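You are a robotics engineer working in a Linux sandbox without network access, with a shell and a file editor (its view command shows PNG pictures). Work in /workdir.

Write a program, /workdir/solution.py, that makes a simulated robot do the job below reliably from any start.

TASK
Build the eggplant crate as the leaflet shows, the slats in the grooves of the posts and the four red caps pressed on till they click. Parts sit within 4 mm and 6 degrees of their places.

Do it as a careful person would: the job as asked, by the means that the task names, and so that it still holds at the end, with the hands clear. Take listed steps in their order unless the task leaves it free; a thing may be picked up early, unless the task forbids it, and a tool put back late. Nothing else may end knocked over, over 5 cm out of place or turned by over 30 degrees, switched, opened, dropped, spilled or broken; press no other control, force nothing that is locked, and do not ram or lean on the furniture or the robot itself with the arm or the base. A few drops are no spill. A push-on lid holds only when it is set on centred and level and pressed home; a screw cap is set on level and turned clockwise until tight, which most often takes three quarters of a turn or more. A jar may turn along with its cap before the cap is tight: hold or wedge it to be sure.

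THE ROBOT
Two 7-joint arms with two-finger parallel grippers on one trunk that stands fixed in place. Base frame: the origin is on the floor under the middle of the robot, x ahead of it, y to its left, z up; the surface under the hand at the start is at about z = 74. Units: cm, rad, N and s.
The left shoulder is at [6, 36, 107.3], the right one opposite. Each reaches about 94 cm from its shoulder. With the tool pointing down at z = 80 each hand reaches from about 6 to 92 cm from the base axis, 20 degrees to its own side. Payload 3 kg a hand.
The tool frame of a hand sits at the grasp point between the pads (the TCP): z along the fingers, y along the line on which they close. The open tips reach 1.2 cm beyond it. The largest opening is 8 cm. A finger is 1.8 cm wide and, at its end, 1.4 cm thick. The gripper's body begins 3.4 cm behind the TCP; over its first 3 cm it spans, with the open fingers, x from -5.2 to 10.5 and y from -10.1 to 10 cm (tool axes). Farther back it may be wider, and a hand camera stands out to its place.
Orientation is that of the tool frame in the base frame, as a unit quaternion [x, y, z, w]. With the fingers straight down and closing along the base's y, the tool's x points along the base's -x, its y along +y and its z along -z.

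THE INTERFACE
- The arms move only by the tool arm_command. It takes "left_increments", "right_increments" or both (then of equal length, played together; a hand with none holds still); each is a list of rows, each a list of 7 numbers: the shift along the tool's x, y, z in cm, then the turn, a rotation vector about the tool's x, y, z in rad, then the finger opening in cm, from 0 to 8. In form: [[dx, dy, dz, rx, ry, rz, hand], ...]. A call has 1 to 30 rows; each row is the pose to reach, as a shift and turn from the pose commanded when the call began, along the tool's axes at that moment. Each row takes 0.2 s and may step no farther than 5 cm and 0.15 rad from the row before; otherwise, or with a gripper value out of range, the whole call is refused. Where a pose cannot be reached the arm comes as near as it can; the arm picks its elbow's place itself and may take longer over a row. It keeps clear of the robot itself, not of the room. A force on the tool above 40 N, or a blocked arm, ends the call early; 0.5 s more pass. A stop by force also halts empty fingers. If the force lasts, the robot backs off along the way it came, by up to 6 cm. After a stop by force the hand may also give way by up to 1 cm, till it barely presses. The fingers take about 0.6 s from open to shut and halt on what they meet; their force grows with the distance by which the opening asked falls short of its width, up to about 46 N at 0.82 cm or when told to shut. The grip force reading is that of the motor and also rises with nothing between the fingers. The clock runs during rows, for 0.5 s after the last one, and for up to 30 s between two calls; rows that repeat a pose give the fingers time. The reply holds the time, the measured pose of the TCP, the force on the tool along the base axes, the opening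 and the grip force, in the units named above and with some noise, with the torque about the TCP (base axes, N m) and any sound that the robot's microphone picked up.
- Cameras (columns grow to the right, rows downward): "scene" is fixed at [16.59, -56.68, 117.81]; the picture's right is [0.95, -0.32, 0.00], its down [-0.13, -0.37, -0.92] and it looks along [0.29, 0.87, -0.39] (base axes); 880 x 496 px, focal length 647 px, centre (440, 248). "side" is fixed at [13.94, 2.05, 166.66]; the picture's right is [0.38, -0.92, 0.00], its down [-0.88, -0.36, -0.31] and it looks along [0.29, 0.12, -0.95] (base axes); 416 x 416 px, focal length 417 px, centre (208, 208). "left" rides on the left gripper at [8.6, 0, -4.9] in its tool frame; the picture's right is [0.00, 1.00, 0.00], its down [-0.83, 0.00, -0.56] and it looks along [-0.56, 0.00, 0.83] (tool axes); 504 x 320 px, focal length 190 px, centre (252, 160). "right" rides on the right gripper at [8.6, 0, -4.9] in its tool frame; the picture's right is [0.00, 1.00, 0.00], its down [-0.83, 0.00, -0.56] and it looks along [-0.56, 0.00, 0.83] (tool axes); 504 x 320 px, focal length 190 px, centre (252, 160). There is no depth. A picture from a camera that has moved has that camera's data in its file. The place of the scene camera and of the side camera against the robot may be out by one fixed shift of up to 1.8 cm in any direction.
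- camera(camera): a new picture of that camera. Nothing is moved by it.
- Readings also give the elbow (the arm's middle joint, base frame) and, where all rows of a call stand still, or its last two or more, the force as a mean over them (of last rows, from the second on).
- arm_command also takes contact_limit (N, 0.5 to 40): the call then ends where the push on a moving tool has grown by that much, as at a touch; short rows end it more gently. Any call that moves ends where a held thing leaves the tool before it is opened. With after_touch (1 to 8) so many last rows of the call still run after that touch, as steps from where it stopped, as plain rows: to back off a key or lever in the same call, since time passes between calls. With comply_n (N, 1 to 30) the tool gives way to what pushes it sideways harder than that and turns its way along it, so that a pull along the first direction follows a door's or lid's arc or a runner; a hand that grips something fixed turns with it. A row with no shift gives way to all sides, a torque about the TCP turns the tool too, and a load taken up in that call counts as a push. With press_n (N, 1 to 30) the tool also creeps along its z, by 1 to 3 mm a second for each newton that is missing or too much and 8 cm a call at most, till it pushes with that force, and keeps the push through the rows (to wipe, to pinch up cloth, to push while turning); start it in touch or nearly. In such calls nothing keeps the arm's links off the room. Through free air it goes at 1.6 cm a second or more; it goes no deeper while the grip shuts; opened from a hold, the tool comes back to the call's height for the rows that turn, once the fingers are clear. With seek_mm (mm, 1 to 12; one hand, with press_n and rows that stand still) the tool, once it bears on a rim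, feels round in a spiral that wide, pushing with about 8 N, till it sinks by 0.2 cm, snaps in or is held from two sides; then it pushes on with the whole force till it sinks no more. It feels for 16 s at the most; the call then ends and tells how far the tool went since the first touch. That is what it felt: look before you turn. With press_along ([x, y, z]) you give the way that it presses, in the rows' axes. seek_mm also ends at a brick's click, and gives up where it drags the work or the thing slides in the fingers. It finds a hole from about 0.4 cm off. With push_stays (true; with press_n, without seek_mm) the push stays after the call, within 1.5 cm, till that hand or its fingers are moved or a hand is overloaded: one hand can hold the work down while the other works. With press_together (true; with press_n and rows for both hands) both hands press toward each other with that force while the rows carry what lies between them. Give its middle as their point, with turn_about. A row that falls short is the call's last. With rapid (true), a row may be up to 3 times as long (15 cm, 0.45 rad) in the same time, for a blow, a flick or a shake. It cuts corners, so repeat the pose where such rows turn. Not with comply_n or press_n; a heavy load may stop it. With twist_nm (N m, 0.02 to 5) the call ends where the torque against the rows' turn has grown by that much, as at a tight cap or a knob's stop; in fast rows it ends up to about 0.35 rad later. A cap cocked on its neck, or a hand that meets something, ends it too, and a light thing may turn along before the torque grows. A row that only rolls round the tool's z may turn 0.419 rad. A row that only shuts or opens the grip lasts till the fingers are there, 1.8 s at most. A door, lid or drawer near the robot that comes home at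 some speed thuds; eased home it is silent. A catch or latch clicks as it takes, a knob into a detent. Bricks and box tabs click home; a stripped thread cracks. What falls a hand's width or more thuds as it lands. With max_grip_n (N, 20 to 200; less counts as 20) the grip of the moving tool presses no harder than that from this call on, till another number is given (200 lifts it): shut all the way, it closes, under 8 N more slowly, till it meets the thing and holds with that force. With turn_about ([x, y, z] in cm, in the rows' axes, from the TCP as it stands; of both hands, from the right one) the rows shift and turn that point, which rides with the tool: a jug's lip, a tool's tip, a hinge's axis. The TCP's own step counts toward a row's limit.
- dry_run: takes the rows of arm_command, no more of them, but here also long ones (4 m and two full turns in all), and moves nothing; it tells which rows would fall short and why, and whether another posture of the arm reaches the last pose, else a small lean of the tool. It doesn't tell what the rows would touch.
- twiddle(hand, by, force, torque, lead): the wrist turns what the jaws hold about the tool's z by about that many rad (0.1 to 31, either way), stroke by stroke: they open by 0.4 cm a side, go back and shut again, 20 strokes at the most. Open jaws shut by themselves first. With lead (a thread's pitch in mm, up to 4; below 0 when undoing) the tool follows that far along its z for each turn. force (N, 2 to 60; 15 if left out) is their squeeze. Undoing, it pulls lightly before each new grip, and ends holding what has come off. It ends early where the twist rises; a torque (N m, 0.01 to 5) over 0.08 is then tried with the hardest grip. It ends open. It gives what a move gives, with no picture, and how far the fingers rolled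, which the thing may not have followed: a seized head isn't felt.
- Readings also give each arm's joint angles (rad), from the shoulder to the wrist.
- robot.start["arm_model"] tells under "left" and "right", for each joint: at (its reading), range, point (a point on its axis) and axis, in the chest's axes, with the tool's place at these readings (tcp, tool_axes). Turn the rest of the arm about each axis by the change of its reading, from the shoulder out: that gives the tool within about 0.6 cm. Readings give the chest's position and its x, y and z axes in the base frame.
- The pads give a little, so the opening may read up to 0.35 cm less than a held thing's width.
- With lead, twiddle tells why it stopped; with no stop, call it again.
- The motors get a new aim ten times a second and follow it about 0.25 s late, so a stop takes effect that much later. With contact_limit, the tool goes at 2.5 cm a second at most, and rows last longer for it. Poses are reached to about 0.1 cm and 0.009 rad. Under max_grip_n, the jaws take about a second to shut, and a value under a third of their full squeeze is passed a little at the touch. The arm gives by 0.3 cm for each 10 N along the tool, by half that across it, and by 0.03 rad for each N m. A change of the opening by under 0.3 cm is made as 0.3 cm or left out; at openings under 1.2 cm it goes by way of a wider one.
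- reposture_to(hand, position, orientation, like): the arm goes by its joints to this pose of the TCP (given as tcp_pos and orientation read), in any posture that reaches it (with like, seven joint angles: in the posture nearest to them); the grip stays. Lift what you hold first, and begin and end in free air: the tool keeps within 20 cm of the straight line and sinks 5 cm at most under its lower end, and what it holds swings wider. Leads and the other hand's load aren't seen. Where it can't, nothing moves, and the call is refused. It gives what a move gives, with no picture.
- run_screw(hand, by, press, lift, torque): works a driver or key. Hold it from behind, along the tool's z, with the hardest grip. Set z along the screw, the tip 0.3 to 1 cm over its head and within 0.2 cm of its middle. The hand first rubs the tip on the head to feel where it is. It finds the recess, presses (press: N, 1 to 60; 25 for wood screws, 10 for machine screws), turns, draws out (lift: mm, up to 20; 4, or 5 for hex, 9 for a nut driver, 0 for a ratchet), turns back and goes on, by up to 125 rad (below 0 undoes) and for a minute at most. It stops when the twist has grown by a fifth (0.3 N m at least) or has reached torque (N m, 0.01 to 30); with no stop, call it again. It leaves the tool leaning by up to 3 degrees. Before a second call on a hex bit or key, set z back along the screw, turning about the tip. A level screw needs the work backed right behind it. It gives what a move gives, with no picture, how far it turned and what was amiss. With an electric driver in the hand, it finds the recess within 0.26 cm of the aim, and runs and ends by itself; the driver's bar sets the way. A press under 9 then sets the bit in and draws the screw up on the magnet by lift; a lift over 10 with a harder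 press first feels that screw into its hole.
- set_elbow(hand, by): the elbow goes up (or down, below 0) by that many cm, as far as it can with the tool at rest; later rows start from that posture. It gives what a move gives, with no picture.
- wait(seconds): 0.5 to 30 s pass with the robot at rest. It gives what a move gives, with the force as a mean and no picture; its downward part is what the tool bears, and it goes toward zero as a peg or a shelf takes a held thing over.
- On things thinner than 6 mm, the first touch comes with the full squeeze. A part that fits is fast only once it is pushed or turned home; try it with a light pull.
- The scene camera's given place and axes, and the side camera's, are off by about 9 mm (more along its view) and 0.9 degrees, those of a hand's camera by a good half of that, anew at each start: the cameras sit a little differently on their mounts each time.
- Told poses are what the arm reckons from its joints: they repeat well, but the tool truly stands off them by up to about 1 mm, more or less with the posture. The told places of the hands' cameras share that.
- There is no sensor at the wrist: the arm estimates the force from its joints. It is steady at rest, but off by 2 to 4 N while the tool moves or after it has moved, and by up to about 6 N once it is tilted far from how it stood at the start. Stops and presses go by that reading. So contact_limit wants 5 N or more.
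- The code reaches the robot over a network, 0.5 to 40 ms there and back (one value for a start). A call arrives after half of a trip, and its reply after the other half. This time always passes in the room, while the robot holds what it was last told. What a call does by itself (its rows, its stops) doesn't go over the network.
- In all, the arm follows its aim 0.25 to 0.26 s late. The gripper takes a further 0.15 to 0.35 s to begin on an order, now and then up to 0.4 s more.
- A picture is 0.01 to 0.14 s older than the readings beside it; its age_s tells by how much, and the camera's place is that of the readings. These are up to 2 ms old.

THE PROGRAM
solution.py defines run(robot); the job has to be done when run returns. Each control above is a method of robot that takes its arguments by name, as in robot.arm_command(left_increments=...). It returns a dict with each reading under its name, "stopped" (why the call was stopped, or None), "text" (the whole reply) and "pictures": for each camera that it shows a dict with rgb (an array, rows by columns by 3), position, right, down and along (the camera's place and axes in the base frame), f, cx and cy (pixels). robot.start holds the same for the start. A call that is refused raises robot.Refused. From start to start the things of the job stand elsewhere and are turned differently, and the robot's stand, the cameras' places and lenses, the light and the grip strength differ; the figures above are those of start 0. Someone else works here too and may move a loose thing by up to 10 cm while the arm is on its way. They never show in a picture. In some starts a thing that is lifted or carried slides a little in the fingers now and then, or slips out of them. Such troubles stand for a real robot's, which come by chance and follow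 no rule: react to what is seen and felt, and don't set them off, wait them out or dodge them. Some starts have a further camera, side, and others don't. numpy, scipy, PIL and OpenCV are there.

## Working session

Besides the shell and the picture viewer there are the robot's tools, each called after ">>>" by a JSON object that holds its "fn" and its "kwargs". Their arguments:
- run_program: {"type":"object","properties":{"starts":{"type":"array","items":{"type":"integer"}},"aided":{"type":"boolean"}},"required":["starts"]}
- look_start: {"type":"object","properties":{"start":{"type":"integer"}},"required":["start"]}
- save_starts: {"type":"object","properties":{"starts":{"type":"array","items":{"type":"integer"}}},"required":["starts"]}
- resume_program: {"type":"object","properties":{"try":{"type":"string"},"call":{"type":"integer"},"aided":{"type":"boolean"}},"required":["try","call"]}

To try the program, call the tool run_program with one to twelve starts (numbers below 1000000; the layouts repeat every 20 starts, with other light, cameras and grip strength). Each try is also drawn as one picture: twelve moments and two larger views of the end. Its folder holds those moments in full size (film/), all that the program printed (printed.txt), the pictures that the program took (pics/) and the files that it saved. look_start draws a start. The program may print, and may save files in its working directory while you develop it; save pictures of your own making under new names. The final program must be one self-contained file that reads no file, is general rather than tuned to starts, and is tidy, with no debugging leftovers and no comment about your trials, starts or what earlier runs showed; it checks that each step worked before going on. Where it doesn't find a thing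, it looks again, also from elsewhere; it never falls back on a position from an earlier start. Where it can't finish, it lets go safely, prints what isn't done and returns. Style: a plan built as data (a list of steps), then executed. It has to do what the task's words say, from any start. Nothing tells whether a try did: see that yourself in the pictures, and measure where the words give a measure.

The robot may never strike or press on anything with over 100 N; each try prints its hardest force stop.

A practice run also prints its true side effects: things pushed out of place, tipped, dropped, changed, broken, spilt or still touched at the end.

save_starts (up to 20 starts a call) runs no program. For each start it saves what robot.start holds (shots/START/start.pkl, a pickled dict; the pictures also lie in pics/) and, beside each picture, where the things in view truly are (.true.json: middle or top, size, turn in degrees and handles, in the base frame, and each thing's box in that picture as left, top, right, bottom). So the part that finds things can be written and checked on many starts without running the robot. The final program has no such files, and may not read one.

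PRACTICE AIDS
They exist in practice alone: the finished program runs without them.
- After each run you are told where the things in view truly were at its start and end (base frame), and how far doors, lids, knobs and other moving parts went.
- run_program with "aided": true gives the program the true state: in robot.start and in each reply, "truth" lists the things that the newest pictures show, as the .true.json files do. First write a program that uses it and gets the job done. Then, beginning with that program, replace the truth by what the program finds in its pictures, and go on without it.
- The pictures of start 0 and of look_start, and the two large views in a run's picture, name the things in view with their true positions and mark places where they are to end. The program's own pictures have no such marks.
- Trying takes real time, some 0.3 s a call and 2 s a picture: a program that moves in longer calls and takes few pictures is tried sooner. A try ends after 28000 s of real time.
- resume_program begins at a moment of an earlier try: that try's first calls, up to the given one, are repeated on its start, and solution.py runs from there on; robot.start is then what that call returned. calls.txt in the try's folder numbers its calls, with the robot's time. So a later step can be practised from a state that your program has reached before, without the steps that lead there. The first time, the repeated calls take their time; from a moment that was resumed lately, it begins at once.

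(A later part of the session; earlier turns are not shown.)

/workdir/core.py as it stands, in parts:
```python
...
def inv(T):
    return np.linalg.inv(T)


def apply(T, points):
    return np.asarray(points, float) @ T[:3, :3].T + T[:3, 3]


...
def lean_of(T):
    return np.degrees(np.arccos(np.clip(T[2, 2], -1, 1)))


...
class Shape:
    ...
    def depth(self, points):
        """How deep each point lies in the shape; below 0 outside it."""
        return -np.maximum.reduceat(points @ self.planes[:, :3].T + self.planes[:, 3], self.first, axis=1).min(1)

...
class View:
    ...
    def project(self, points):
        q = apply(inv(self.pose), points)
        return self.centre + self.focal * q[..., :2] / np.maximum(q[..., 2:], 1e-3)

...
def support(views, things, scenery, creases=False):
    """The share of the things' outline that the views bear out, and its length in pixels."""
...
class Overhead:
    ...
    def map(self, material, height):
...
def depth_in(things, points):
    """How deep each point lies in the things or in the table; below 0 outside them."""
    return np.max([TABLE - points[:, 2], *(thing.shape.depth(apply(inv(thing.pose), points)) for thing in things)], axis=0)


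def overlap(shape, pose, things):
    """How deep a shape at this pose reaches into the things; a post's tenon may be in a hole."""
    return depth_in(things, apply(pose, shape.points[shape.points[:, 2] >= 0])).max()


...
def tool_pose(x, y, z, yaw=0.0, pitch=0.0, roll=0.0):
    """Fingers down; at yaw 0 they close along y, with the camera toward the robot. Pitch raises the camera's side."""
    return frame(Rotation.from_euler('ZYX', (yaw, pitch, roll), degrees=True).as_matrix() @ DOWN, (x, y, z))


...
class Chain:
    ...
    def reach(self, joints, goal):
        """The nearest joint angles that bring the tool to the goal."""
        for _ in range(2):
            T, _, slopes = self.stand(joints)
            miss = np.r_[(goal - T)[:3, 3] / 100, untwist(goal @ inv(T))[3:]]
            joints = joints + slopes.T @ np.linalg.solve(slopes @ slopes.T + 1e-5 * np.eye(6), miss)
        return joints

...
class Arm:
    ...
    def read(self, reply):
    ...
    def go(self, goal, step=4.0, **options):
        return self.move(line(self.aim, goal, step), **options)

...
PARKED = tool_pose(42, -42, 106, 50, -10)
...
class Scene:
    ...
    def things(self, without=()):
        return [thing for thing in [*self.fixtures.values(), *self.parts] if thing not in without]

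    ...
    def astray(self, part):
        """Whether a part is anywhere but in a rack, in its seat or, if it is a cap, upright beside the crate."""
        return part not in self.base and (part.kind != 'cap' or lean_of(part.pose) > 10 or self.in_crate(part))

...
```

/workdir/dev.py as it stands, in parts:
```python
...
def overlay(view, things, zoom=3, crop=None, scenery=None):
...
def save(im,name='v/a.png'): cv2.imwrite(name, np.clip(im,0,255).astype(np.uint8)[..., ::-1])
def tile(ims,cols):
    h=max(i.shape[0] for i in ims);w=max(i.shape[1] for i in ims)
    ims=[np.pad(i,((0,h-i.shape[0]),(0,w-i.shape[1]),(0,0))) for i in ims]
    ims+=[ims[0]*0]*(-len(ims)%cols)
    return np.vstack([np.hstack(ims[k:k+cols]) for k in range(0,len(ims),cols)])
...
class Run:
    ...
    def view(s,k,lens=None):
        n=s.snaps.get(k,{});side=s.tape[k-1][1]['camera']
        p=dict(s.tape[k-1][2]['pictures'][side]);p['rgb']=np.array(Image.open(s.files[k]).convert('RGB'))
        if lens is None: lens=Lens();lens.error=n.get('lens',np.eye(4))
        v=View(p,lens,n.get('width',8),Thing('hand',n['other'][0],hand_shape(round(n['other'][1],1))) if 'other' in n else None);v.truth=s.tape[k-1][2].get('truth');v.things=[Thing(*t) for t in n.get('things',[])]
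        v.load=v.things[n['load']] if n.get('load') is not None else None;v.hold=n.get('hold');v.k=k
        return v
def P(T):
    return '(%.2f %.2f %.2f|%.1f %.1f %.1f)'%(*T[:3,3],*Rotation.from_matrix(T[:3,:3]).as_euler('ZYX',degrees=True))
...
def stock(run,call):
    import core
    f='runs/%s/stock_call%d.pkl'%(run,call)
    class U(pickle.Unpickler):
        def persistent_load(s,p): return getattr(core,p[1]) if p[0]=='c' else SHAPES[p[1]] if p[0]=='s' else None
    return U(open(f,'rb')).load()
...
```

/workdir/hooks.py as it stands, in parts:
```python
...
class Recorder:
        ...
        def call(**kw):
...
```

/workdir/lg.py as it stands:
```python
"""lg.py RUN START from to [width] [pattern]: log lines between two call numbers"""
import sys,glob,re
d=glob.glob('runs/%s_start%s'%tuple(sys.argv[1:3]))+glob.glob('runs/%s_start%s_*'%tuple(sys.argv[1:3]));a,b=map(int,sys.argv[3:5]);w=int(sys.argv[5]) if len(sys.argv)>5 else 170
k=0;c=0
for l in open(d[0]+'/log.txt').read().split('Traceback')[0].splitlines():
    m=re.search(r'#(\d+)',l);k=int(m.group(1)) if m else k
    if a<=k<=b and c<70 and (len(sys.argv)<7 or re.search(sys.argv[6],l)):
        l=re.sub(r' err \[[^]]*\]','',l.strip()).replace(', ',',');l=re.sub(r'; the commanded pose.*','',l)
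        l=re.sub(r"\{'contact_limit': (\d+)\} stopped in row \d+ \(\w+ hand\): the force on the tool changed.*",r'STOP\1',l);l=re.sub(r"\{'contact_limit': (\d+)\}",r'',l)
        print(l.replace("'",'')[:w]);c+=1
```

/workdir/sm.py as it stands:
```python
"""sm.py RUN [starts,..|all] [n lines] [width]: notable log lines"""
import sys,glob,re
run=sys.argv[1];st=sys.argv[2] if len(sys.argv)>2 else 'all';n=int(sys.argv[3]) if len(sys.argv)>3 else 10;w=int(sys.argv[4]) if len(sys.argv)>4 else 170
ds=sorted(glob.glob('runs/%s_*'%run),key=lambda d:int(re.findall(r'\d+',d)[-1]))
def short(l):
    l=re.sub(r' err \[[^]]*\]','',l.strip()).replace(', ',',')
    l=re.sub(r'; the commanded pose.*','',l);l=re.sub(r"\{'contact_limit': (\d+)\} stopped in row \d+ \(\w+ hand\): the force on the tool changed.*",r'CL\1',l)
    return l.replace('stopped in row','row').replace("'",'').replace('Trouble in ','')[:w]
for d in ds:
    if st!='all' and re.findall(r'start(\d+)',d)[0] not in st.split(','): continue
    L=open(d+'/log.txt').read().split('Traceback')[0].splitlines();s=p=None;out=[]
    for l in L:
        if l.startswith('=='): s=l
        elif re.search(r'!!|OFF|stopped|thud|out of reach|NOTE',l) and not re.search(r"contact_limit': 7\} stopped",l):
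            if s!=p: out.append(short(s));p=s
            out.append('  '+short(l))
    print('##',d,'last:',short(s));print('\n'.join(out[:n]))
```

```bash
cd /workdir; python sm.py 022 61 400 200 2>&1 | grep -v "^==" | awk '{k=$0; gsub(/[-0-9.]+/,"",k); if(c[k]++<3) print}' | head -40; cat > t52.py <<'E'
from dev import *
for d in sorted(glob.glob('runs/02[02]*_start*')):
    start,tape=pickle.load(open(d+'/tape.pkl','rb'))
    J=np.array([r['left_joint angles'] for n,kw,r in tape if n in('arm_command','reposture_to')])
    print(d[5:],len(J),'j1 deciles',np.round(J[np.linspace(0,len(J)-1,14).astype(int),0],1).tolist(),'%.1f %.1f'%(J[:,0].min(),J[:,0].max()))
print(np.round(start['arm_model']['left']['range'],2).tolist())
E
python t52.py
```

```text
## runs/022_start61 last: == clear_hands #2072 t 3048
  NOTE drop post row 6 of 16
  !! fit_part the post slipped out of the fingers
  truth #60 OFF corner post [50.8,1.4,75.2] d[2.2,-4.5,-8.6] tilt 90
  NOTE stock: missing [] astray [(post,[50.6,1.3,75.3],90)]
  NOTE   choose 21.8 table w2.4 rough shallow post (46.55 1.25 75.35|88.3 -85.8 92.8) at [55,1,77,-179,0,0] put [65,-5,77,-90,0,4] open 3.7 0.4s
  #132 l (55.27 1.38 77.00|-178.9 -0.1 -0.1) w 3.73 F [0.21,0.2,3.78] ey 12 CL8
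  NOTE stock: missing [] astray [(post,[64.5,-9.0,75.2],90)]
  NOTE   choose 4.6 (post,-1,-1) w2.4   post (64.51 -13.15 75.22|-7.0 -89.1 -82.5) at [64,-8,76,-89,-40,0] put [58,6,81,91,-50,-1] open 3.7 1.7s
  NOTE drop short slat row 3 of 33
  !! fit_part the short slat slipped out of the fingers
  truth #739 OFF short slat [44.7,-5.4,76.0] d[-1.6,3.0,-1.0] tilt 91
  NOTE stock: missing [] astray [(short slat,[44.6,-5.4,76.1],90)]
  NOTE   choose 17.3 right hand w4.4 rough shallow short slat (44.86 -3.26 76.16|172.7 -9.5 -90.2) at [40,-5,77,165,-8,-29] put [47,11,99,82,-39,5] open 5.7 0.7s
  !! fit_part the left hand has no free way
  NOTE stock: missing [] astray [(short slat,[44.6,-5.4,76.2],90)]
  NOTE   choose 19.7 right hand w4.4 rough shallow short slat (44.87 -3.26 76.17|172.7 -9.5 -90.5) at [40,-5,77,173,-5,-40] put [47,11,99,90,-50,0] open 5.7 1.0s
  #846 l (40.25 -4.86 76.86|173.0 40.0 0.3) w 5.71 F [1.54,-0.71,-0.58] ey 10 CL8
  !! hand_over the left hand has no free way
  !! fit_part the left hand has no free way
  !! hand_over the left hand has no free way
  !! recover the left hand has no free way
  truth #861 LOAD d[0.53,-0.32,0.15] tilt 61/60.0; OFF short slat [48.3,-8.2,76.8] d[2.1,0.2,-0.2] tilt 0; OFF short slat [46.0,-11.3,77.0] d[0.6,0.4,-0.0] tilt 0; OFF divider [45.2,-14.5,78.9] d[0.7,0.
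  NOTE stock: missing [short slat] astray [(short slat,[47.0,6.7,99.1],0)]
  NOTE   choose 2.6 (short slat,1,0) w0.7   short slat (47.00 6.67 96.91|90.0 -0.3 0.1) at [47,9,99,-90,10,0] put [48,24,78,2,0,10] open 2.0 0.8s
  NOTE drop long slat row 8 of 20
  !! fit_part the long slat slipped out of the fingers
  truth #963 OFF long slat [52.2,30.2,76.5] d[-0.7,2.6,-13.4] tilt 2
  NOTE stock: missing [] astray [(long slat,[52.1,30.2,76.6],178),(short slat,[48.2,-8.2,76.9],180)]
  NOTE   choose 11.7 right hand w0.7 rough shallow short slat (48.20 -8.25 79.10|-10.8 0.2 -179.9) at [53,-9,80,169,0,0] put [46,11,102,-90,0,-30] open 2.0 0.7s
  NOTE   choose 10.7 table w0.7   short slat (46.86 6.65 100.96|90.1 0.3 179.9) at [47,8,99,-90,-10,0] put [70,-6,76,-90,-10,0] open 2.0 0.9s
  NOTE stock: missing [] astray [(long slat,[52.1,30.1,76.6],178),(short slat,[70.0,-6.5,76.3],180)]
  NOTE stock: missing [] astray [(long slat,[52.1,30.1,76.6],178),(short slat,[70.0,-6.5,76.3],180)]
  NOTE   choose 2.3 (long slat,-1,1) w0.7   long slat (52.21 30.13 78.80|147.8 -2.2 -179.2) at [52,30,77,-24,4,9] put [57,14,83,-88,8,0] open 2.0 0.8s
  NOTE stock: missing [] astray [(short slat,[70.0,-6.5,76.3],180)]
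  NOTE   choose 3.2 rack w0.7   short slat (69.96 -6.48 78.47|89.7 0.0 179.9) at [70,-6,76,-90,-10,0] put [49,-1,77,169,2,10] open 2.0 0.6s
  !! fit_part the short slat slipped out of the fingers
  truth #1697 OFF short slat [51.0,-3.4,76.1] d[2.8,-2.0,-4.5] tilt 88
  NOTE   choose 10.7 table w0.7   short slat (47.02 6.63 101.18|89.8 -0.0 180.0) at [47,8,99,-90,-10,0] put [70,-6,76,-90,-10,0] open 2.0 1.0s
  NOTE   choose 4.2 rack w0.7   short slat (69.93 -6.45 78.47|89.8 -0.1 179.7) at [70,-6,76,-90,-10,0] put [49,-1,77,169,2,10] open 2.0 1.3s
020_start0 287 j1 deciles [0.0, 0.5, 0.4, 0.2, -0.0, 0.5, -0.2, -0.0, 0.3, 0.3, -0.3, -1.9, -1.7, -0.6] -2.3 0.8
020_start12 246 j1 deciles [0.0, 0.4, 0.4, 0.2, 0.1, 0.7, 0.3, 0.1, 0.3, 0.8, 0.6, 0.6, 0.4, -0.0] -0.1 0.9
020_start13 348 j1 deciles [-0.1, -0.0, -0.1, 0.0, -0.8, -0.2, -0.3, -0.2, 0.1, -0.4, -0.2, 0.6, 0.6, 0.3] -0.8 0.9
020_start15 282 j1 deciles [-0.1, -0.0, 0.2, -0.1, -0.3, 0.5, 0.1, -0.2, -0.6, -0.4, -0.3, -0.2, -0.6, -0.1] -0.6 0.5
020_start18 321 j1 deciles [-0.1, 0.0, 0.1, 0.0, 0.2, 0.7, -0.3, 0.2, 0.4, 0.4, 0.4, 0.4, 0.4, -0.1] -0.3 0.8
020_start2 321 j1 deciles [-0.2, 0.2, -0.1, -0.0, 0.0, -0.0, -0.0, -0.0, 0.0, 0.3, -0.0, 0.3, 0.6, 0.2] -0.4 0.7
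020_start3 292 j1 deciles [0.0, 0.3, 0.2, -0.2, 0.1, 0.5, 0.9, 0.4, 0.2, -0.9, -0.1, -0.4, -1.9, -2.4] -2.5 1.1
020_start4 300 j1 deciles [0.1, 0.3, 0.1, -0.1, 0.1, 0.3, 0.2, 0.3, 0.4, 0.4, -0.1, -0.0, -0.2, 0.2] -0.4 0.7
020_start41 372 j1 deciles [0.1, 0.4, 0.2, 0.3, -0.3, 0.1, 1.1, 0.9, 1.5, -0.4, 0.6, 0.5, 0.3, 0.1] -0.7 2.7
020_start45 379 j1 deciles [-0.1, 0.3, -1.9, 0.6, -2.0, -2.0, -1.7, -1.7, -1.8, -2.0, -1.7, -1.8, -0.9, -0.3] -2.5 0.7
020_start46 552 j1 deciles [0.2, 0.4, 0.0, 0.4, 0.0, -0.6, -1.6, -0.5, -0.6, -0.4, 0.2, -0.3, -1.1, -0.5] -1.8 0.7
020_start51 331 j1 deciles [-0.1, 0.4, 0.1, 0.2, -0.0, -0.2, 0.7, 0.2, -0.4, -1.0, -2.3, -2.2, -2.5, -0.8] -2.6 0.8
022_start61 780 j1 deciles [0.2, -1.9, -1.6, -1.6, -1.4, -1.4, -2.4, 0.3, -0.0, 0.3, 0.1, 0.0, 0.8, 0.2] -2.5 0.9
022_start65 744 j1 deciles [0.0, 1.5, -0.5, -2.2, -2.3, 1.2, -1.6, 1.7, 0.8, 0.9, 1.4, -0.6, 1.7, 0.6] -2.4 2.7
022_start66 522 j1 deciles [0.1, 0.5, 0.3, 0.4, -1.8, -2.0, -1.6, -1.4, -2.3, 0.6, 0.7, 1.0, -0.0, -0.5] -2.4 2.2
022_start67 188 j1 deciles [0.1, 0.1, 0.4, 0.3, 0.3, 0.1, 0.2, 0.1, 0.0, -0.3, 0.0, 0.4, 0.2, -0.1] -0.3 0.5
022_start68 283 j1 deciles [-0.0, 0.2, 0.4, 0.1, 0.3, 0.6, 0.2, -0.2, -0.1, 0.6, 1.1, 0.6, 0.7, 0.2] -0.3 1.2
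022_start69 322 j1 deciles [-0.1, -0.1, 0.1, 0.2, 0.7, 1.4, 0.6, 0.5, 0.3, 0.3, 0.0, 0.3, 1.2, 2.5] -0.4 2.5
022_start70 342 j1 deciles [0.1, 0.4, 0.3, 0.0, 0.6, 0.4, 0.0, 0.2, -0.1, 0.1, 0.3, 0.3, 0.3, 0.3] -0.2 1.1
022_start71 298 j1 deciles [-0.2, 0.1, -0.4, -0.4, -0.4, -0.0, 0.1, -0.2, 0.1, 0.6, 0.4, -0.1, 0.3, 0.2] -0.7 0.6
022_start74 373 j1 deciles [0.1, 0.2, 0.0, 0.2, 0.1, 0.2, 0.0, 0.5, 0.6, 0.4, 0.7, 0.5, 0.2, 0.3] -0.2 0.9
022_start76 484 j1 deciles [0.0, 0.3, 0.1, 0.3, 0.4, -0.1, 0.6, 0.1, -0.0, 0.3, 0.1, -0.2, -0.3, -0.5] -0.5 0.8
022_start77 823 j1 deciles [0.1, 0.2, 1.2, 0.6, 0.5, 0.1, 1.0, 0.6, 0.8, 0.5, 1.5, 0.5, -1.8, -0.7] -2.0 2.1
022_start79 311 j1 deciles [0.1, 0.1, 0.3, 0.1, -0.0, 0.5, -0.0, -0.1, 0.2, 0.8, 0.2, 0.3, 0.4, 0.1] -0.3 0.8
[[-2.86, 2.86], [-1.73, 1.73], [-2.86, 2.86], [0.1, 3.04], [-2.86, 2.86], [-0.58, 3.12], [-3.65, 2.08]]
```

```bash
cd /workdir; cat build.py; cat > exp2.py <<'E'
def run(robot):
    a=Arm(robot,'left');a.other=Arm(robot,'right');a.other.go(PARKED)
    def rp(like,tag):
        T=a.aim;t=a.reply['clock']
        try:
            a.read(robot.reposture_to(hand='left',position=T[:3,3].tolist(),orientation=Rotation.from_matrix(T[:3,:3]).as_quat().tolist(),like=list(map(float,like))))
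            print(tag,np.round(like,2).tolist(),'->',a.joints.round(2).tolist(),a.elbow.tolist(),'%.1fs'%(a.reply['clock']-t),[l for l in a.reply['text'].split('\n') if not l.startswith(('left_','right_','chest','clock','truth'))][:2])
        except robot.Refused as e: print(tag,'refused',e)
        a.aim=a.pose
    for p in (tool_pose(52,18,104,0,10),tool_pose(56,18,108,0,10),tool_pose(44,18,110,0,20),tool_pose(60,18,110,0,15)):
        a.go(p);j=a.joints.copy();print('at',p[:3,3],j.round(2).tolist(),a.elbow.tolist())
        for d in (-2.0,2.0):
            rp(a.chain.reach(j+(d,0,-d,0,0,0,0),p),'twist')
            a.go(p);print('   then',a.joints.round(2).tolist())
            rp(j,'back')
            a.go(p);print('   then',a.joints.round(2).tolist())
E
python build.py exp2.py
```

```text
import sys,glob
src=''.join(open(f).read() for f in sorted(glob.glob('parts/[a-y]_*.py')))
open('core.py','w').write(src)
for extra in sys.argv[1:]:
    if extra.endswith('.pkl'):
        import zlib,base64,re
        k,c=0,int(re.findall(r'call(\d+)',extra)[0])
        src+='\nRESUME=(%d,%r);CALL0=%d\n'%(k,base64.b64encode(zlib.compress(open(extra,'rb').read())),c)
    elif '=' in extra: src+='\n'+extra+'\n'
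    else: src+='\n\n'+open(extra).read()
open('solution.py','w').write(src)
```

>>> {"fn": "run_program", "kwargs": {"starts": [1]}}

```text
start 1: the program ran to its end; ended at 93 s after 37 calls; force stops 0; side effects: none; picture: runs/023_start1/film.png
truly, at the start (base frame, cm): crate floor middle [51.1, 14.4, 75.6], turned -89.0 degrees; corner post middle [38.2, 23.8, 80.1], turned -96.0 degrees; corner post middle [37.6, 18.4, 80.1], turned -6.0 degrees; corner post middle [37.1, 13.0, 80.1], turned -96.0 degrees; corner post middle [36.5, 7.6, 80.1], turned 174.0 degrees; long slat middle [47.9, 45.3, 77.0], turned 11.0 degrees; short slat middle [46.8, -1.6, 77.0], turned -4.0 degrees; long slat middle [48.5, 41.9, 77.0], turned 11.0 degrees; short slat middle [46.5, -5.0, 77.0], turned -4.0 degrees; long slat middle [49.2, 38.6, 77.0], turned 11.0 degrees; short slat middle [46.3, -8.4, 77.0], turned -4.0 degrees; long slat middle [49.8, 35.2, 77.0], turned 11.0 degrees; short slat middle [46.0, -11.8, 77.0], turned -4.0 degrees; divider middle [45.8, -15.1, 78.9], turned -4.0 degrees; corner cap middle [33.8, 32.8, 74.8], turned 101.0 degrees; corner cap middle [29.5, 19.9, 75.2], turned -40.0 degrees
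truly, at the end (base frame, cm): crate floor middle [51.1, 14.4, 75.6], turned -89.0 degrees; corner post middle [38.2, 23.8, 80.1], turned -96.0 degrees; corner post middle [37.6, 18.4, 80.1], turned -6.0 degrees; corner post middle [37.1, 13.0, 80.1], turned -96.0 degrees; corner post middle [36.5, 7.6, 80.1], turned 174.0 degrees; long slat middle [47.9, 45.3, 77.0], turned 11.0 degrees; short slat middle [46.8, -1.6, 77.0], turned -4.0 degrees; long slat middle [48.5, 41.9, 77.0], turned 11.0 degrees; short slat middle [46.5, -5.0, 77.0], turned -4.0 degrees; long slat middle [49.2, 38.6, 77.0], turned 11.0 degrees; short slat middle [46.3, -8.4, 77.0], turned -4.0 degrees; long slat middle [49.8, 35.2, 77.0], turned 11.0 degrees; short slat middle [46.0, -11.8, 77.0], turned -4.0 degrees; divider middle [45.8, -15.1, 78.9], turned -4.0 degrees; corner cap middle [33.8, 32.8, 74.8], turned 101.0 degrees; corner cap middle [29.5, 19.9, 75.2], turned -40.0 degrees
25, -0.13, -1.88, 1.96, -0.06, 1.3, 0.4] -> [2.18, -0.17, -1.8, 1.96, -0.1, 1.31, 0.42] [16.59, 37.21, 138.2] 4.2s []
   then [2.18, -0.17, -1.8, 1.96, -0.1, 1.31, 0.43]
back [0.24, 0.04, 0.09, 1.97, 0.05, 1.3, 0.31] -> [0.33, 0.04, -0.0, 1.97, 0.05, 1.3, 0.31] [14.89, 32.92, 138.59] 3.9s []
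   then [0.33, 0.04, -0.01, 1.96, 0.06, 1.31, 0.3]
at [ 44.  18. 110.] [0.26, -0.21, 0.11, 2.18, 0.15, 1.49, 0.33] [7.3, 34.7, 139.91]
twist [-1.59, 0.48, 2.11, 2.19, -0.2, 1.5, 0.69] -> [-1.37, 0.35, 1.95, 2.14, -0.16, 1.53, 0.58] [15.08, 42.39, 138.02] 4.5s ['the left forearm leant on something, up to 77 N', 'hardest press of base, trunk or arm so far: 58 N']
   then [-1.47, 0.34, 2.02, 2.15, -0.14, 1.52, 0.58]
back [0.26, -0.21, 0.11, 2.18, 0.15, 1.49, 0.33] -> [0.29, -0.14, 0.16, 2.15, 0.12, 1.52, 0.32] [9.31, 33.7, 139.69] 3.8s ['hardest press of base, trunk or arm so far: 58 N', 'stops so far: 2']
   then [0.25, -0.21, 0.12, 2.18, 0.15, 1.49, 0.33]
twist [2.33, 0.43, -2.11, 2.22, 0.44, 1.6, 0.02] -> [2.27, 0.5, -2.05, 2.15, 0.46, 1.62, 0.01] [3.98, 22.18, 136.81] 4.7s ['hardest press of base, trunk or arm so far: 58 N', 'stops so far: 2']
   then [2.27, 0.5, -2.05, 2.15, 0.46, 1.62, 0.01]
back [0.26, -0.21, 0.11, 2.18, 0.15, 1.49, 0.33] -> [0.26, -0.2, 0.11, 2.18, 0.15, 1.5, 0.33] [7.4, 34.7, 139.91] 4.3s ['hardest press of base, trunk or arm so far: 58 N', 'stops so far: 2']
   then [0.26, -0.21, 0.11, 2.18, 0.14, 1.49, 0.34]
at [ 60.  18. 110.] [0.22, 0.2, 0.08, 1.7, 0.06, 1.49, 0.29] [19.8, 32.2, 136.61]
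twist [-1.94, -0.49, 2.02, 1.69, 0.48, 1.57, -0.02] -> [-1.83, -0.46, 1.92, 1.67, 0.45, 1.59, 0.01] [17.8, 21.9, 134.3] 4.0s ['hardest press of base, trunk or arm so far: 58 N', 'stops so far: 2']
   then [-1.83, -0.46, 1.92, 1.67, 0.45, 1.59, 0.01]
back [0.22, 0.2, 0.08, 1.7, 0.06, 1.49, 0.29] -> [0.21, 0.2, 0.09, 1.69, 0.06, 1.5, 0.29] [19.98, 32.21, 136.6] 4.1s ['hardest press of base, trunk or arm so far: 58 N', 'stops so far: 2']
   then [0.21, 0.2, 0.09, 1.69, 0.06, 1.5, 0.3]
twist [2.59, -0.32, -2.15, 1.72, -0.21, 1.5, 0.5] -> [2.5, -0.38, -2.05, 1.68, -0.22, 1.52, 0.5] [22.7, 39.2, 135.19] 4.4s ['hardest press of base, trunk or arm so far: 58 N', 'stops so far: 2']
   then [2.5, -0.38, -2.05, 1.69, -0.22, 1.52, 0.5]
back [0.22, 0.2, 0.08, 1.7, 0.06, 1.49, 0.29] -> [0.24, 0.21, 0.06, 1.69, 0.06, 1.5, 0.29] [20.0, 32.09, 136.61] 4.4s ['hardest press of base, trunk or arm so far: 58 N', 'stops so far: 2']
   then [0.24, 0.21, 0.06, 1.69, 0.06, 1.5, 0.29]
```

```bash
cd /workdir; cat parts/a_geometry.py; cat ed.py; python sm.py 022 67 14 200
```

```text
"""Builds the eggplant crate: floor, posts, two rings of slats, divider, caps.

Lengths are in cm, angles in degrees unless a name says otherwise. A pose is a 4 x 4 matrix.
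"""
import copy
import itertools
from collections import namedtuple
from contextlib import suppress
from functools import lru_cache

import cv2
import numpy as np
from scipy.ndimage import distance_transform_edt, gaussian_filter1d
from scipy.spatial import ConvexHull, cKDTree
from scipy.spatial.transform import Rotation


# ------------------------------------------------------------------ geometry

UP = np.array([0.0, 0.0, 1.0])
DOWN = np.diag([-1.0, 1.0, -1.0])
SIGNS = (-1, 1)


def unit(v):
    return v / (np.linalg.norm(v, axis=-1, keepdims=True) + 1e-12)


def frame(axes=np.eye(3), origin=(0, 0, 0)):
    T = np.eye(4)
    T[:3, :3], T[:3, 3] = axes, origin
    return T


def shift(x=0.0, y=0.0, z=0.0):
    return frame(origin=(x, y, z))


def turn(axis, degrees):
    return frame(Rotation.from_euler(axis, degrees, degrees=True).as_matrix())


def upright(x, y, z, yaw=0.0):
    return shift(x, y, z) @ turn('z', yaw)


def inv(T):
    return np.linalg.inv(T)


def apply(T, points):
    return np.asarray(points, float) @ T[:3, :3].T + T[:3, 3]


def twist(v):
    return frame(Rotation.from_rotvec(v[3:]).as_matrix(), v[:3])


def untwist(T):
    return np.r_[T[:3, 3], Rotation.from_matrix(T[:3, :3]).as_rotvec()]


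def yaw_of(T):
    return np.degrees(np.arctan2(T[1, 0], T[0, 0]))


def lean_of(T):
    return np.degrees(np.arccos(np.clip(T[2, 2], -1, 1)))


def wrap(degrees):
    return (degrees + 180) % 360 - 180


def apart(A, B):
    """How far two poses lie from each other: (cm, degrees)."""
    d = untwist(inv(A) @ B)
    return np.linalg.norm(d[:3]), np.degrees(np.linalg.norm(d[3:]))


def loft(*levels):
    """The corners of a convex piece given by rectangles (z, x0, x1, y0, y1)."""
    return np.array([(x, y, z) for z, x0, x1, y0, y1 in levels for x in (x0, x1) for y in (y0, y1)], float)


def box(x0, x1, y0, y1, z0, z1):
    return loft((z0, x0, x1, y0, y1), (z1, x0, x1, y0, y1))


def hull_planes(piece):
    planes = ConvexHull(piece).equations
    return planes[np.unique(planes.round(5) + 0.0, axis=0, return_index=True)[1]]


class Shape:
    """A union of convex pieces, with points along its outer edges."""

    def __init__(self, pieces, spacing=0.25):
        self.pieces = [np.asarray(piece, float) for piece in pieces]
        self.faces = [hull_planes(piece) for piece in self.pieces]
        self.planes = np.vstack(self.faces)
        self.first = np.cumsum([0] + [len(planes) for planes in self.faces[:-1]])
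        self.corners = np.vstack(self.pieces)
        self.middle = (self.corners.min(0) + self.corners.max(0)) / 2
        self.radius = np.linalg.norm(self.corners - self.middle, axis=1).max()
        rows = np.vstack([self._sample(number, *edge, spacing) for number, edge in enumerate(self._edges())])
        self.points, self.tangents, self.face_a, self.face_b = (rows[:, k:k + 3] for k in (0, 3, 6, 9))
        self.step, self.from_end, self.edge = rows[:, 12], rows[:, 13], rows[:, 14].astype(int)

    def _edges(self):
        for piece, planes in zip(self.pieces, self.faces):
            on = abs(piece @ planes[:, :3].T + planes[:, 3]) < 1e-4
            for a, b in itertools.combinations(range(len(planes)), 2):
                ends = piece[on[:, a] & on[:, b]]
                if len(ends) >= 2:
                    along = ends @ np.cross(planes[a, :3], planes[b, :3])
                    yield ends[along.argmin()], ends[along.argmax()], planes[a, :3], planes[b, :3]

    def _sample(self, number, start, end, a, b, spacing):
        length, tangent = np.linalg.norm(end - start), unit(end - start)
        count = int(round(length / spacing))
        along = (np.arange(count) + 0.5) * length / max(count, 1)
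        points = start + np.outer(along, tangent)
        free = np.maximum(*(self.depth(points + 0.02 * way) for way in (np.cross(a, tangent) + a, np.cross(tangent, b) + b))) <= 0
        same = np.tile(np.r_[tangent, a, b, length / max(count, 1)], (count, 1))
        return np.c_[points, same, np.minimum(along, length - along), np.full(count, number)][free]

    def depth(self, points):
        """How deep each point lies in the shape; below 0 outside it."""
        return -np.maximum.reduceat(points @ self.planes[:, :3].T + self.planes[:, 3], self.first, axis=1).min(1)

    def hides(self, eye, points, grown=-0.002):
        """Which of the points this shape covers when seen from eye, all in the shape's frame."""
        rays, to_middle = unit(points - eye), self.middle - eye
        near = to_middle @ to_middle - (rays @ to_middle) ** 2 < (self.radius + 0.3) ** 2
        hidden = np.zeros(len(points), bool)
        if near.any():
            rate = (points[near] - eye) @ self.planes[:, :3].T
            t = -(self.planes[:, :3] @ eye + self.planes[:, 3] - grown) / np.where(rate == 0, 1e-12, rate)
            enter = np.maximum.reduceat(np.where(rate < 0, t, 0), self.first, axis=1)
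            leave = np.minimum.reduceat(np.where(rate >= 0, t, 1), self.first, axis=1)
            hidden[near] = (np.maximum(enter, 0) < np.minimum(leave, 1)).any(1)
        return hidden


class Thing:
    """A shape at a pose in the base frame."""

    def __init__(self, kind, pose, shape=None):
        self.kind, self.pose, self.shape = kind, pose, shape or SHAPES[kind]

    @property
    def middle(self):
        return apply(self.pose, self.shape.middle)
def sub(f,*pairs):
    s=open(f).read()
    for a,b in pairs:
        assert a in s,a
        s=s.replace(a,b)
    open(f,'w').write(s)
## runs/022_start67 last: == clear_hands #333 t 842
== fit_part (post,-1,1) #60 t 247
  #81 l (42.96 25.67 84.30|-91.5 15.2 0.4) w 2.41 F [-1.18,1.37,1.45] ey 33 CL9
== fit_part (long slat,1,0) #157 t 419
  NOTE drop long slat row 5 of 14
  !! fit_part the long slat slipped out of the fingers
== take_stock #166 t 431
  truth #170 OFF long slat [46.4,34.0,77.1] d[2.7,-1.3,0.1] tilt 43
  NOTE stock: missing [] astray [(long slat,[45.0,34.3,76.2],107)]
== fit_part (long slat,1,0) #221 t 557
  NOTE   choose 23.4 right hand w3.4 rough shallow long slat (44.98 36.36 76.80|0.0 -3.7 107.1) at [45,34,76,-171,-3,20] put [47,10,99,-78,-23,9] open 6.6 6.7s
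  !! fit_part the long slat is not where it was
== take_stock #224 t 568
  truth #246 OFF long slat [43.7,35.7,77.0] d[-0.0,0.5,0.0] tilt 11
  NOTE stock: missing [] astray [(long slat,[43.5,34.2,76.0],107)]
```

```bash
cd /workdir; python build.py; python lg.py 022 67 166 333 200 '==|!!|NOTE|truth|best long slat|^ *#.*(STOP|w [0-7])' 2>&1 | awk 'NR>6' | head -60; cat > t53.py <<'E'
from dev import *
R=Run('022_start67');ks=[k for k in R.calls if 205<k<222];print(ks)
ims=[]
for k in ks[-5:]:
    v=R.view(k);p=min([t for t in v.things if t.kind=='long slat'],key=lambda t:np.linalg.norm(t.middle-(45,34.3,76.2)))
    c=v.project(p.middle);x,y=int(np.clip(c[0],110,394)),int(np.clip(c[1],100,220))
    ims.append(overlay(v,[],2,(x-110,y-100,x+110,y+100)))
save(tile(ims,3))
E
python t53.py
```

```text
#175 l (46.29 35.49 93.93|-60.3 4.8 0.0) w 7.95 F [-1.56,0.79,-0.91] ey 36
#178 l (50.02 34.15 93.99|-120.1 10.0 0.1) w 7.95 F [-0.7,1.5,0.24] ey 36
#181 l (43.86 18.04 110.04|-0.3 19.5 -0.2) w 7.95 F [-0.34,1.68,-1.79] ey 34
#184 l (59.86 18.01 110.10|-0.3 14.9 0.1) w 7.95 F [0.12,1.1,-1.34] ey 33
best long slat (52.14 12.82 75.77|-2.1 -0.0 -0.6) d [0.04 -0.03 0.01|-0.5 -0.1 -0.0] 0.90
best long slat (48.60 31.35 85.74|-1.2 0.4 -2.1) d [0.05 -0.02 0.03|0.1 0.2 0.1] 0.38
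best long slat (43.80 35.25 74.76|-1.0 -0.0 -0.2) d [0.05 -0.02 -0.01|-0.7 -0.1 -0.0] 0.76
best long slat (43.73 31.92 74.75|-0.9 -0.1 1.7) d [0.02 0.02 -0.02|0.9 -0.1 -0.0] 0.97
best long slat (43.79 36.35 79.18|178.9 0.1 -138.7) d [-9.20 10.77 3.42|-1.3 168.0 -63.2] 0.67
best long slat (43.79 36.35 79.18|178.9 0.1 -138.8) d [-0.00 -0.00 -0.00|-0.1 0.0 -0.0] 0.67
#187 l (48.39 19.08 94.84|-0.2 9.6 -0.1) w 7.95 F [0.19,1.87,-0.47] ey 33
#190 l (52.06 18.63 95.25|64.5 19.9 -0.2) w 7.95 F [-1.06,0.84,-1.36] ey 34
#193 l (49.53 23.85 94.41|-60.1 4.8 0.0) w 7.95 F [0.82,1.29,-0.34] ey 34
#196 l (54.26 22.36 94.85|-120.3 10.1 0.1) w 7.95 F [-1.41,2.08,0.38] ey 33
best long slat (46.58 36.98 78.34|-6.6 -6.9 123.0) d [-6.43 11.50 2.59|122.5 -8.9 4.8] 0.60
best long slat (45.06 37.15 78.16|-6.9 -7.3 122.7) d [-1.54 0.02 0.00|-0.4 -0.0 0.5] 0.62
#199 l (39.94 36.94 94.20|-0.5 9.9 0.1) w 7.95 F [0.15,0.78,-0.61] ey 35
#202 l (45.01 32.79 94.61|64.6 20.0 -0.3) w 7.95 F [-1.72,1.46,0.41] ey 35
#205 l (41.82 39.95 93.83|-60.2 5.0 0.3) w 7.95 F [-1.45,2.46,-1.41] ey 36
#208 l (45.75 40.31 94.25|-119.9 10.2 0.1) w 7.95 F [-1.39,1.44,-0.34] ey 37
best long slat (43.79 36.56 79.17|-1.1 -0.2 116.0) d [-9.20 10.97 3.42|116.0 0.8 0.8] 0.74
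best long slat (43.79 36.56 79.17|-1.1 0.0 116.6) d [-0.01 -0.00 0.00|0.6 -0.0 -0.2] 0.74
#211 l (43.60 34.63 89.29|-0.4 9.9 0.2) w 7.95 F [-0.24,2.75,0.3] ey 36
#214 l (45.13 34.26 89.05|64.6 20.0 -0.3) w 7.95 F [0.6,1.6,-1.25] ey 36
#217 l (43.21 35.55 89.15|-60.2 4.6 0.2) w 7.95 F [0.77,-0.06,-1.51] ey 36
#220 l (43.91 34.78 89.20|-120.0 10.2 0.3) w 7.95 F [-1.66,0.37,-0.43] ey 36
best long slat (43.54 36.39 76.95|-0.9 -1.4 108.1) d [-0.24 -1.91 1.14|-8.5 0.7 1.2] 0.75
best long slat (44.98 36.36 76.80|0.0 -3.7 107.1) d [1.43 -0.17 0.07|-0.9 1.6 1.9] 0.71
NOTE stock: missing [] astray [(long slat,[45.0,34.3,76.2],107)]
== fit_part (long slat,1,0) #221 t 557
NOTE   choose 23.4 right hand w3.4 rough shallow long slat (44.98 36.36 76.80|0.0 -3.7 107.1) at [45,34,76,-171,-3,20] put [47,10,99,-78,-23,9] open 6.6 6.7s
#223 l (45.06 34.27 81.28|-170.9 -19.7 0.2) w 6.57 F [1.0,1.65,-1.01] ey 36
best long slat (44.97 36.36 76.81|0.1 -3.6 107.1) d [-0.00 0.01 0.00|-0.0 -0.0 -0.1] 0.31
!! Trouble in fit_part the long slat is not where it was
== recover #224 t 568
== take_stock #224 t 568
#225 l (45.00 34.25 87.31|-170.9 -19.7 0.2) w 6.57 F [0.36,0.87,-1.0] ey 36
#227 l (42.01 34.29 93.41|-0.2 9.6 -0.1) w 7.95 F [-0.11,4.6,-0.28] ey 34
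#230 l (45.08 34.30 93.64|64.6 19.9 -0.4) w 7.95 F [-0.52,1.95,-0.06] ey 35
#233 l (42.80 38.20 93.07|-60.3 4.9 -0.0) w 7.95 F [-0.73,1.09,-1.0] ey 36
#236 l (46.58 36.86 93.37|-120.1 10.3 0.4) w 7.95 F [0.01,-0.22,1.39] ey 36
#239 l (43.87 18.07 109.99|-0.4 19.6 -0.1) w 7.95 F [-0.72,1.79,-1.44] ey 33
#242 l (59.92 17.97 110.05|-0.2 14.7 -0.0) w 7.95 F [0.08,1.58,0.09] ey 34
best long slat (52.14 12.79 75.78|-2.2 -0.0 -0.8) d [0.03 -0.05 0.02|-0.7 -0.1 -0.0] 0.87
best long slat (43.76 35.31 74.75|-1.0 0.1 0.8) d [0.01 0.05 -0.03|0.4 0.1 0.0] 0.77
best long slat (43.73 31.89 74.76|-1.0 -0.0 1.5) d [0.03 0.01 -0.03|0.7 -0.0 0.0] 0.98
best long slat (44.97 36.33 76.90|0.3 -4.1 108.5) d [0.00 0.11 0.00|1.4 0.4 0.4] 0.70
#245 l (44.82 34.25 89.33|0.0 10.0 0.0) w 7.95 F [0.24,0.42,0.48] ey 35
truth #246 OFF long slat [43.7,35.7,77.0] d[-0.0,0.5,0.0] tilt 11
#248 l (46.27 33.91 87.08|64.6 20.1 -0.4) w 7.95 F [-0.03,2.58,-0.71] ey 37
#251 l (44.47 35.23 87.05|-60.2 4.7 0.2) w 7.95 F [0.92,0.05,-1.14] ey 36
#254 l (45.14 34.42 87.13|-120.1 10.2 0.3) w 7.95 F [0.31,3.46,0.81] ey 36
best long slat (45.04 36.31 76.71|-0.3 -2.6 106.9) d [0.06 -0.07 0.08|-0.2 -0.6 -0.9] 0.68
best long slat (43.53 36.33 76.65|-0.4 -1.9 106.7) d [-1.51 0.00 -0.02|-0.2 -0.3 -0.7] 0.73
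NOTE stock: missing [] astray [(long slat,[43.5,34.2,76.0],107)]
== fit_part (long slat,1,0) #255 t 604
NOTE   choose 24.9 right hand w3.4 rough shallow long slat (43.53 36.33 76.65|-0.4 -1.9 106.7) at [50,34,76,-180,0,10] put [47,16,99,-88,-12,13] open 6.6 2.9s
#257 l (49.84 34.13 81.27|179.8 -9.8 -0.1) w 6.57 F [-0.55,1.75,0.24] ey 38
best long slat (43.54 36.34 76.62|-0.2 -1.8 106.7) d [0.01 -0.03 0.00|0.0 0.1 -0.2] 0.47
#259 l (49.82 34.27 76.00|-179.7 -9.9 0.1) w 6.57 F [-1.37,2.09,5.78] ey 39 
[206, 209, 212, 215, 218, 221]
```

View /workdir/v/a.png

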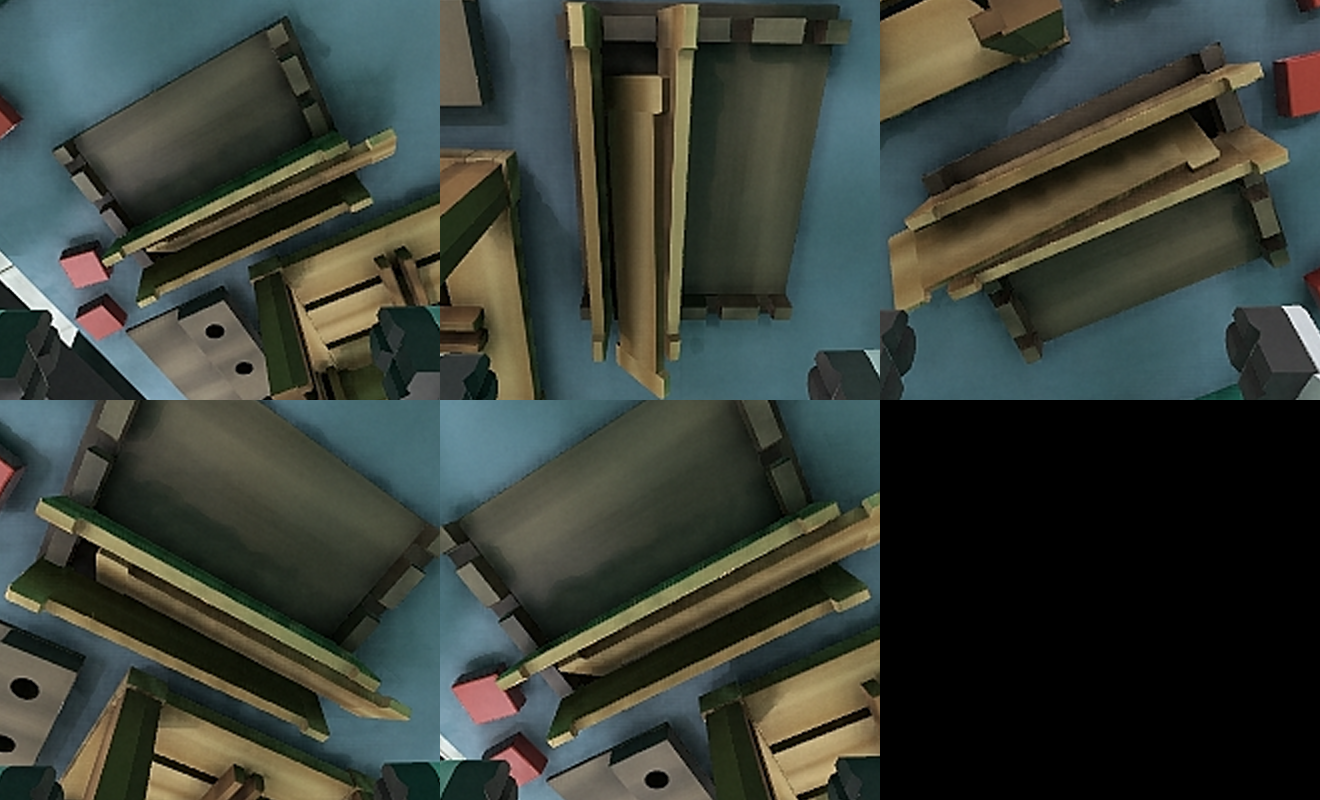

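```bash
cd /workdir; cat > t54.py <<'E'
from dev import *
import re
NAMES={'floor':'crate floor','post':'corner post','cap':'corner cap'}
def core_pts(sh):
    g=np.mgrid[tuple(slice(a+0.05,b,0.3) for a,b in zip(sh.corners.min(0),sh.corners.max(0)))].reshape(3,-1).T
    d=sh.depth(g);return g[(d>0)&(g[:,2]>0)],d[(d>0)&(g[:,2]>0)]
out=[]
for d in sorted(glob.glob('runs/01[89]_*')+glob.glob('runs/02[0-2]_*')):
    if not os.path.exists(d+'/tape.pkl'): continue
    name=d[5:];seen=[]
    try: R=Run(name)
    except Exception: continue
    for f in sorted(glob.glob(d+'/stock_call*.pkl'),key=lambda f:int(re.findall(r'call(\d+)',f)[0])):
        c=int(re.findall(r'call(\d+)',f)[0])
        if c>len(R.tape): continue
        j=stock(name,c);strays=[p for p in j.parts if j.astray(p) and p is not j.right.load]
        if not strays: continue
        p=strays[-1]
        if any(np.linalg.norm(p.middle-q)<0.3 for q in seen): continue
        seen.append(p.middle)
        ks=[k for k in R.calls if c-16<k<=c]
        if not ks: continue
        vs=[R.view(k) for k in ks]
        tr=[t for v in vs for t in (v.truth['things'] if isinstance(v.truth,dict) else v.truth or []) if t['name']==NAMES.get(p.kind,p.kind)]
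        e=min([np.linalg.norm(p.middle-t['centre']) for t in tr]+[99])
        s,l=support(vs,[p],j.things(),True)
        g,dd=core_pts(p.shape);o=depth_in(j.things([p]),apply(p.pose,g));ov=np.where(o>0,o+dd,0).max()
        out.append((s,'%s %d %s sup %.2f len %.0f err %.1f ov %.2f core %.2f lean %.0f'%(name,c,p.kind,s,l,e,overlap(p.shape,p.pose,j.things([p])),ov,lean_of(p.pose))))
print(len(out));pickle.dump(out,open('/tmp/o54.pkl','wb'))
for s,t in sorted(out)[:22]: print(t)
print('--');
for s,t in sorted(out)[22:]:
    if float(t.split('core ')[1].split()[0])>0.3 or 0.35<float(t.split('err ')[1].split()[0])<3: print(t)
E
python t54.py 2>&1 | tail -50
```

```text
53
020_start3 433 long slat sup 0.29 len 3307 err 2.2 ov -3.12 core 0.00 lean 22
022_start67 221 long slat sup 0.67 len 2512 err 1.7 ov 0.32 core 0.70 lean 107
018_start18 270 long slat sup 0.68 len 1823 err 22.9 ov 0.71 core 0.70 lean 91
022_start61 1212 short slat sup 0.70 len 794 err 0.1 ov -0.07 core 0.00 lean 180
022_start67 255 long slat sup 0.71 len 1791 err 1.8 ov 0.27 core 0.82 lean 107
018_start50 487 cap sup 0.78 len 1406 err 0.1 ov 0.04 core 0.00 lean 177
022_start66 709 cap sup 0.80 len 1388 err 99.0 ov -0.11 core 0.00 lean 180
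022_start76 682 cap sup 0.80 len 16 err 34.0 ov 0.07 core 0.12 lean 28
022_start61 125 post sup 0.80 len 2706 err 0.2 ov 0.02 core 0.00 lean 90
022_start61 796 short slat sup 0.83 len 1972 err 0.2 ov -0.02 core 0.00 lean 90
022_start71 81 post sup 0.84 len 2874 err 0.2 ov 0.00 core 0.00 lean 91
020_start45 108 post sup 0.85 len 1961 err 0.2 ov -0.08 core 0.00 lean 90
022_start61 1737 short slat sup 0.85 len 2142 err 0.2 ov -0.12 core 0.00 lean 90
022_start61 188 post sup 0.86 len 3617 err 0.1 ov 0.00 core 0.00 lean 90
022_start77 1125 divider sup 0.87 len 2559 err 0.1 ov -0.08 core 0.00 lean 11
022_start69 119 post sup 0.88 len 3147 err 0.1 ov 0.11 core 0.11 lean 86
022_start79 199 long slat sup 0.89 len 3034 err 0.1 ov 0.07 core 0.00 lean 180
022_start65 611 cap sup 0.89 len 499 err 6.2 ov 0.06 core 0.02 lean 11
022_start61 1064 short slat sup 0.89 len 1963 err 0.2 ov -0.06 core 0.00 lean 180
020_start46 187 cap sup 0.90 len 491 err 0.1 ov 0.11 core 0.07 lean 14
022_start66 601 cap sup 0.90 len 919 err 0.1 ov 0.00 core 0.00 lean 91
020_start13 332 long slat sup 0.90 len 3087 err 0.1 ov 0.03 core 0.00 lean 90
--
020_start13 278 long slat sup 0.90 len 1872 err 0.1 ov 0.14 core 0.70 lean 169
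022_start65 117 post sup 0.91 len 1845 err 0.1 ov 0.32 core 0.32 lean 98
```

```bash
cd /workdir; cat > t55.py <<'E'
from dev import *
def core_pts(sh):
    g=np.mgrid[tuple(slice(a+0.05,b,0.3) for a,b in zip(sh.corners.min(0),sh.corners.max(0)))].reshape(3,-1).T
    d=sh.depth(g);return g[(d>0)&(g[:,2]>0)],d[(d>0)&(g[:,2]>0)]
j=stock('020_start13',278);p=[p for p in j.parts if j.astray(p)][-1];print(P(p.pose))
g,dd=core_pts(p.shape)
for t in j.things([p]):
    o=t.shape.depth(apply(inv(t.pose)@p.pose,g))
    if o.max()>0: print(t.kind,P(t.pose),o.max(),(o+dd)[o>0].max(),(o>0).sum(),g[o.argmax()], P(inv(t.pose)@p.pose))
E
python t55.py; python lg.py 020 13 230 280 200 'NOTE|truth|best long'
```

```text
(59.64 47.57 79.11|-0.1 -0.0 -169.1)
long slat (59.61 48.24 74.79|-0.4 0.1 0.1) 0.3498793796461349 0.6998793796461349 1270 [6.45 0.   3.35] (0.03 -0.66 4.32|0.2 -0.1 -169.2)
best long rack (59.57 46.60 74.00|-0.1 -0.0 -0.0) d [-0.10 0.00 -0.01|-0.0 0.0 -0.1] 0.94
best long slat (59.59 51.70 74.75|-0.1 0.0 0.2) d [0.04 0.03 -0.04|0.3 -0.0 -0.0] 0.96
best long slat (59.58 44.91 74.76|-0.2 0.0 0.3) d [0.02 -0.03 -0.03|-0.4 0.1 -0.0] 0.96
best long slat (59.58 41.50 74.78|-0.1 -0.0 0.2) d [0.01 -0.05 -0.02|-0.7 -0.0 -0.0] 0.95
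best long slat (59.66 48.23 74.76|-0.2 -0.0 -0.1) d [0.08 -0.01 -0.04|-0.2 -0.1 0.1] 0.96
NOTE stock: missing [] astray []
best long slat (59.55 51.68 74.79|-0.2 -0.3 -0.1) d [-0.00 0.01 0.00|0.0 -0.3 -0.0] 0.91
truth #251 OFF long slat [61.1,50.8,76.1] d[1.5,2.5,-0.9] tilt 74
best long rack (59.60 46.59 74.00|-0.1 -0.0 -0.0) d [0.03 -0.02 -0.00|-0.0 -0.0 0.0] 0.85
best long slat (63.73 48.75 81.34|-12.1 -2.0 -0.8) d [0.00 -0.01 -0.06|0.2 -0.0 -0.1] 0.29
best long slat (59.60 44.89 74.75|-0.2 -0.0 0.1) d [0.00 -0.03 -0.04|-0.5 0.0 0.0] 0.96
best long slat (59.59 41.48 74.77|-0.1 -0.1 -0.0) d [0.00 -0.06 -0.02|-0.9 -0.1 0.0] 0.95
best long slat (59.64 48.31 74.73|-0.1 -0.1 -0.3) d [0.03 0.07 -0.06|-0.4 -0.2 0.3] 0.66
best long slat (59.64 47.55 79.11|-0.2 -0.1 -168.5) d [-1.51 -0.88 0.65|-63.5 -0.1 0.0] 0.91
best long slat (59.64 47.55 79.11|-0.2 -0.1 -168.6) d [-0.00 0.00 0.00|-0.0 0.0 -0.0] 0.91
best long slat (59.64 47.58 79.12|-0.1 0.0 -169.0) d [-0.01 -0.03 -0.00|-0.5 -0.1 -0.0] 0.92
best long slat (59.64 47.57 79.11|-0.1 -0.0 -169.1) d [-0.00 0.01 0.01|-0.0 0.0 -0.0] 0.90
NOTE stock: missing [] astray [(long slat,[59.6,48.0,76.9],169)]
NOTE   choose 5.0 (long slat,-1,0) w0.7   long slat (59.64 47.57 79.11|-0.1 -0.0 -169.1) at [58,48,78,0,0,10] put [71,26,80,-89,10,0] open 2.0 2.1s
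best long slat (59.64 47.57 79.11|-0.0 -0.0 -169.0) d [-0.00 -0.00 0.00|0.0 0.0 -0.1] 0.95
```

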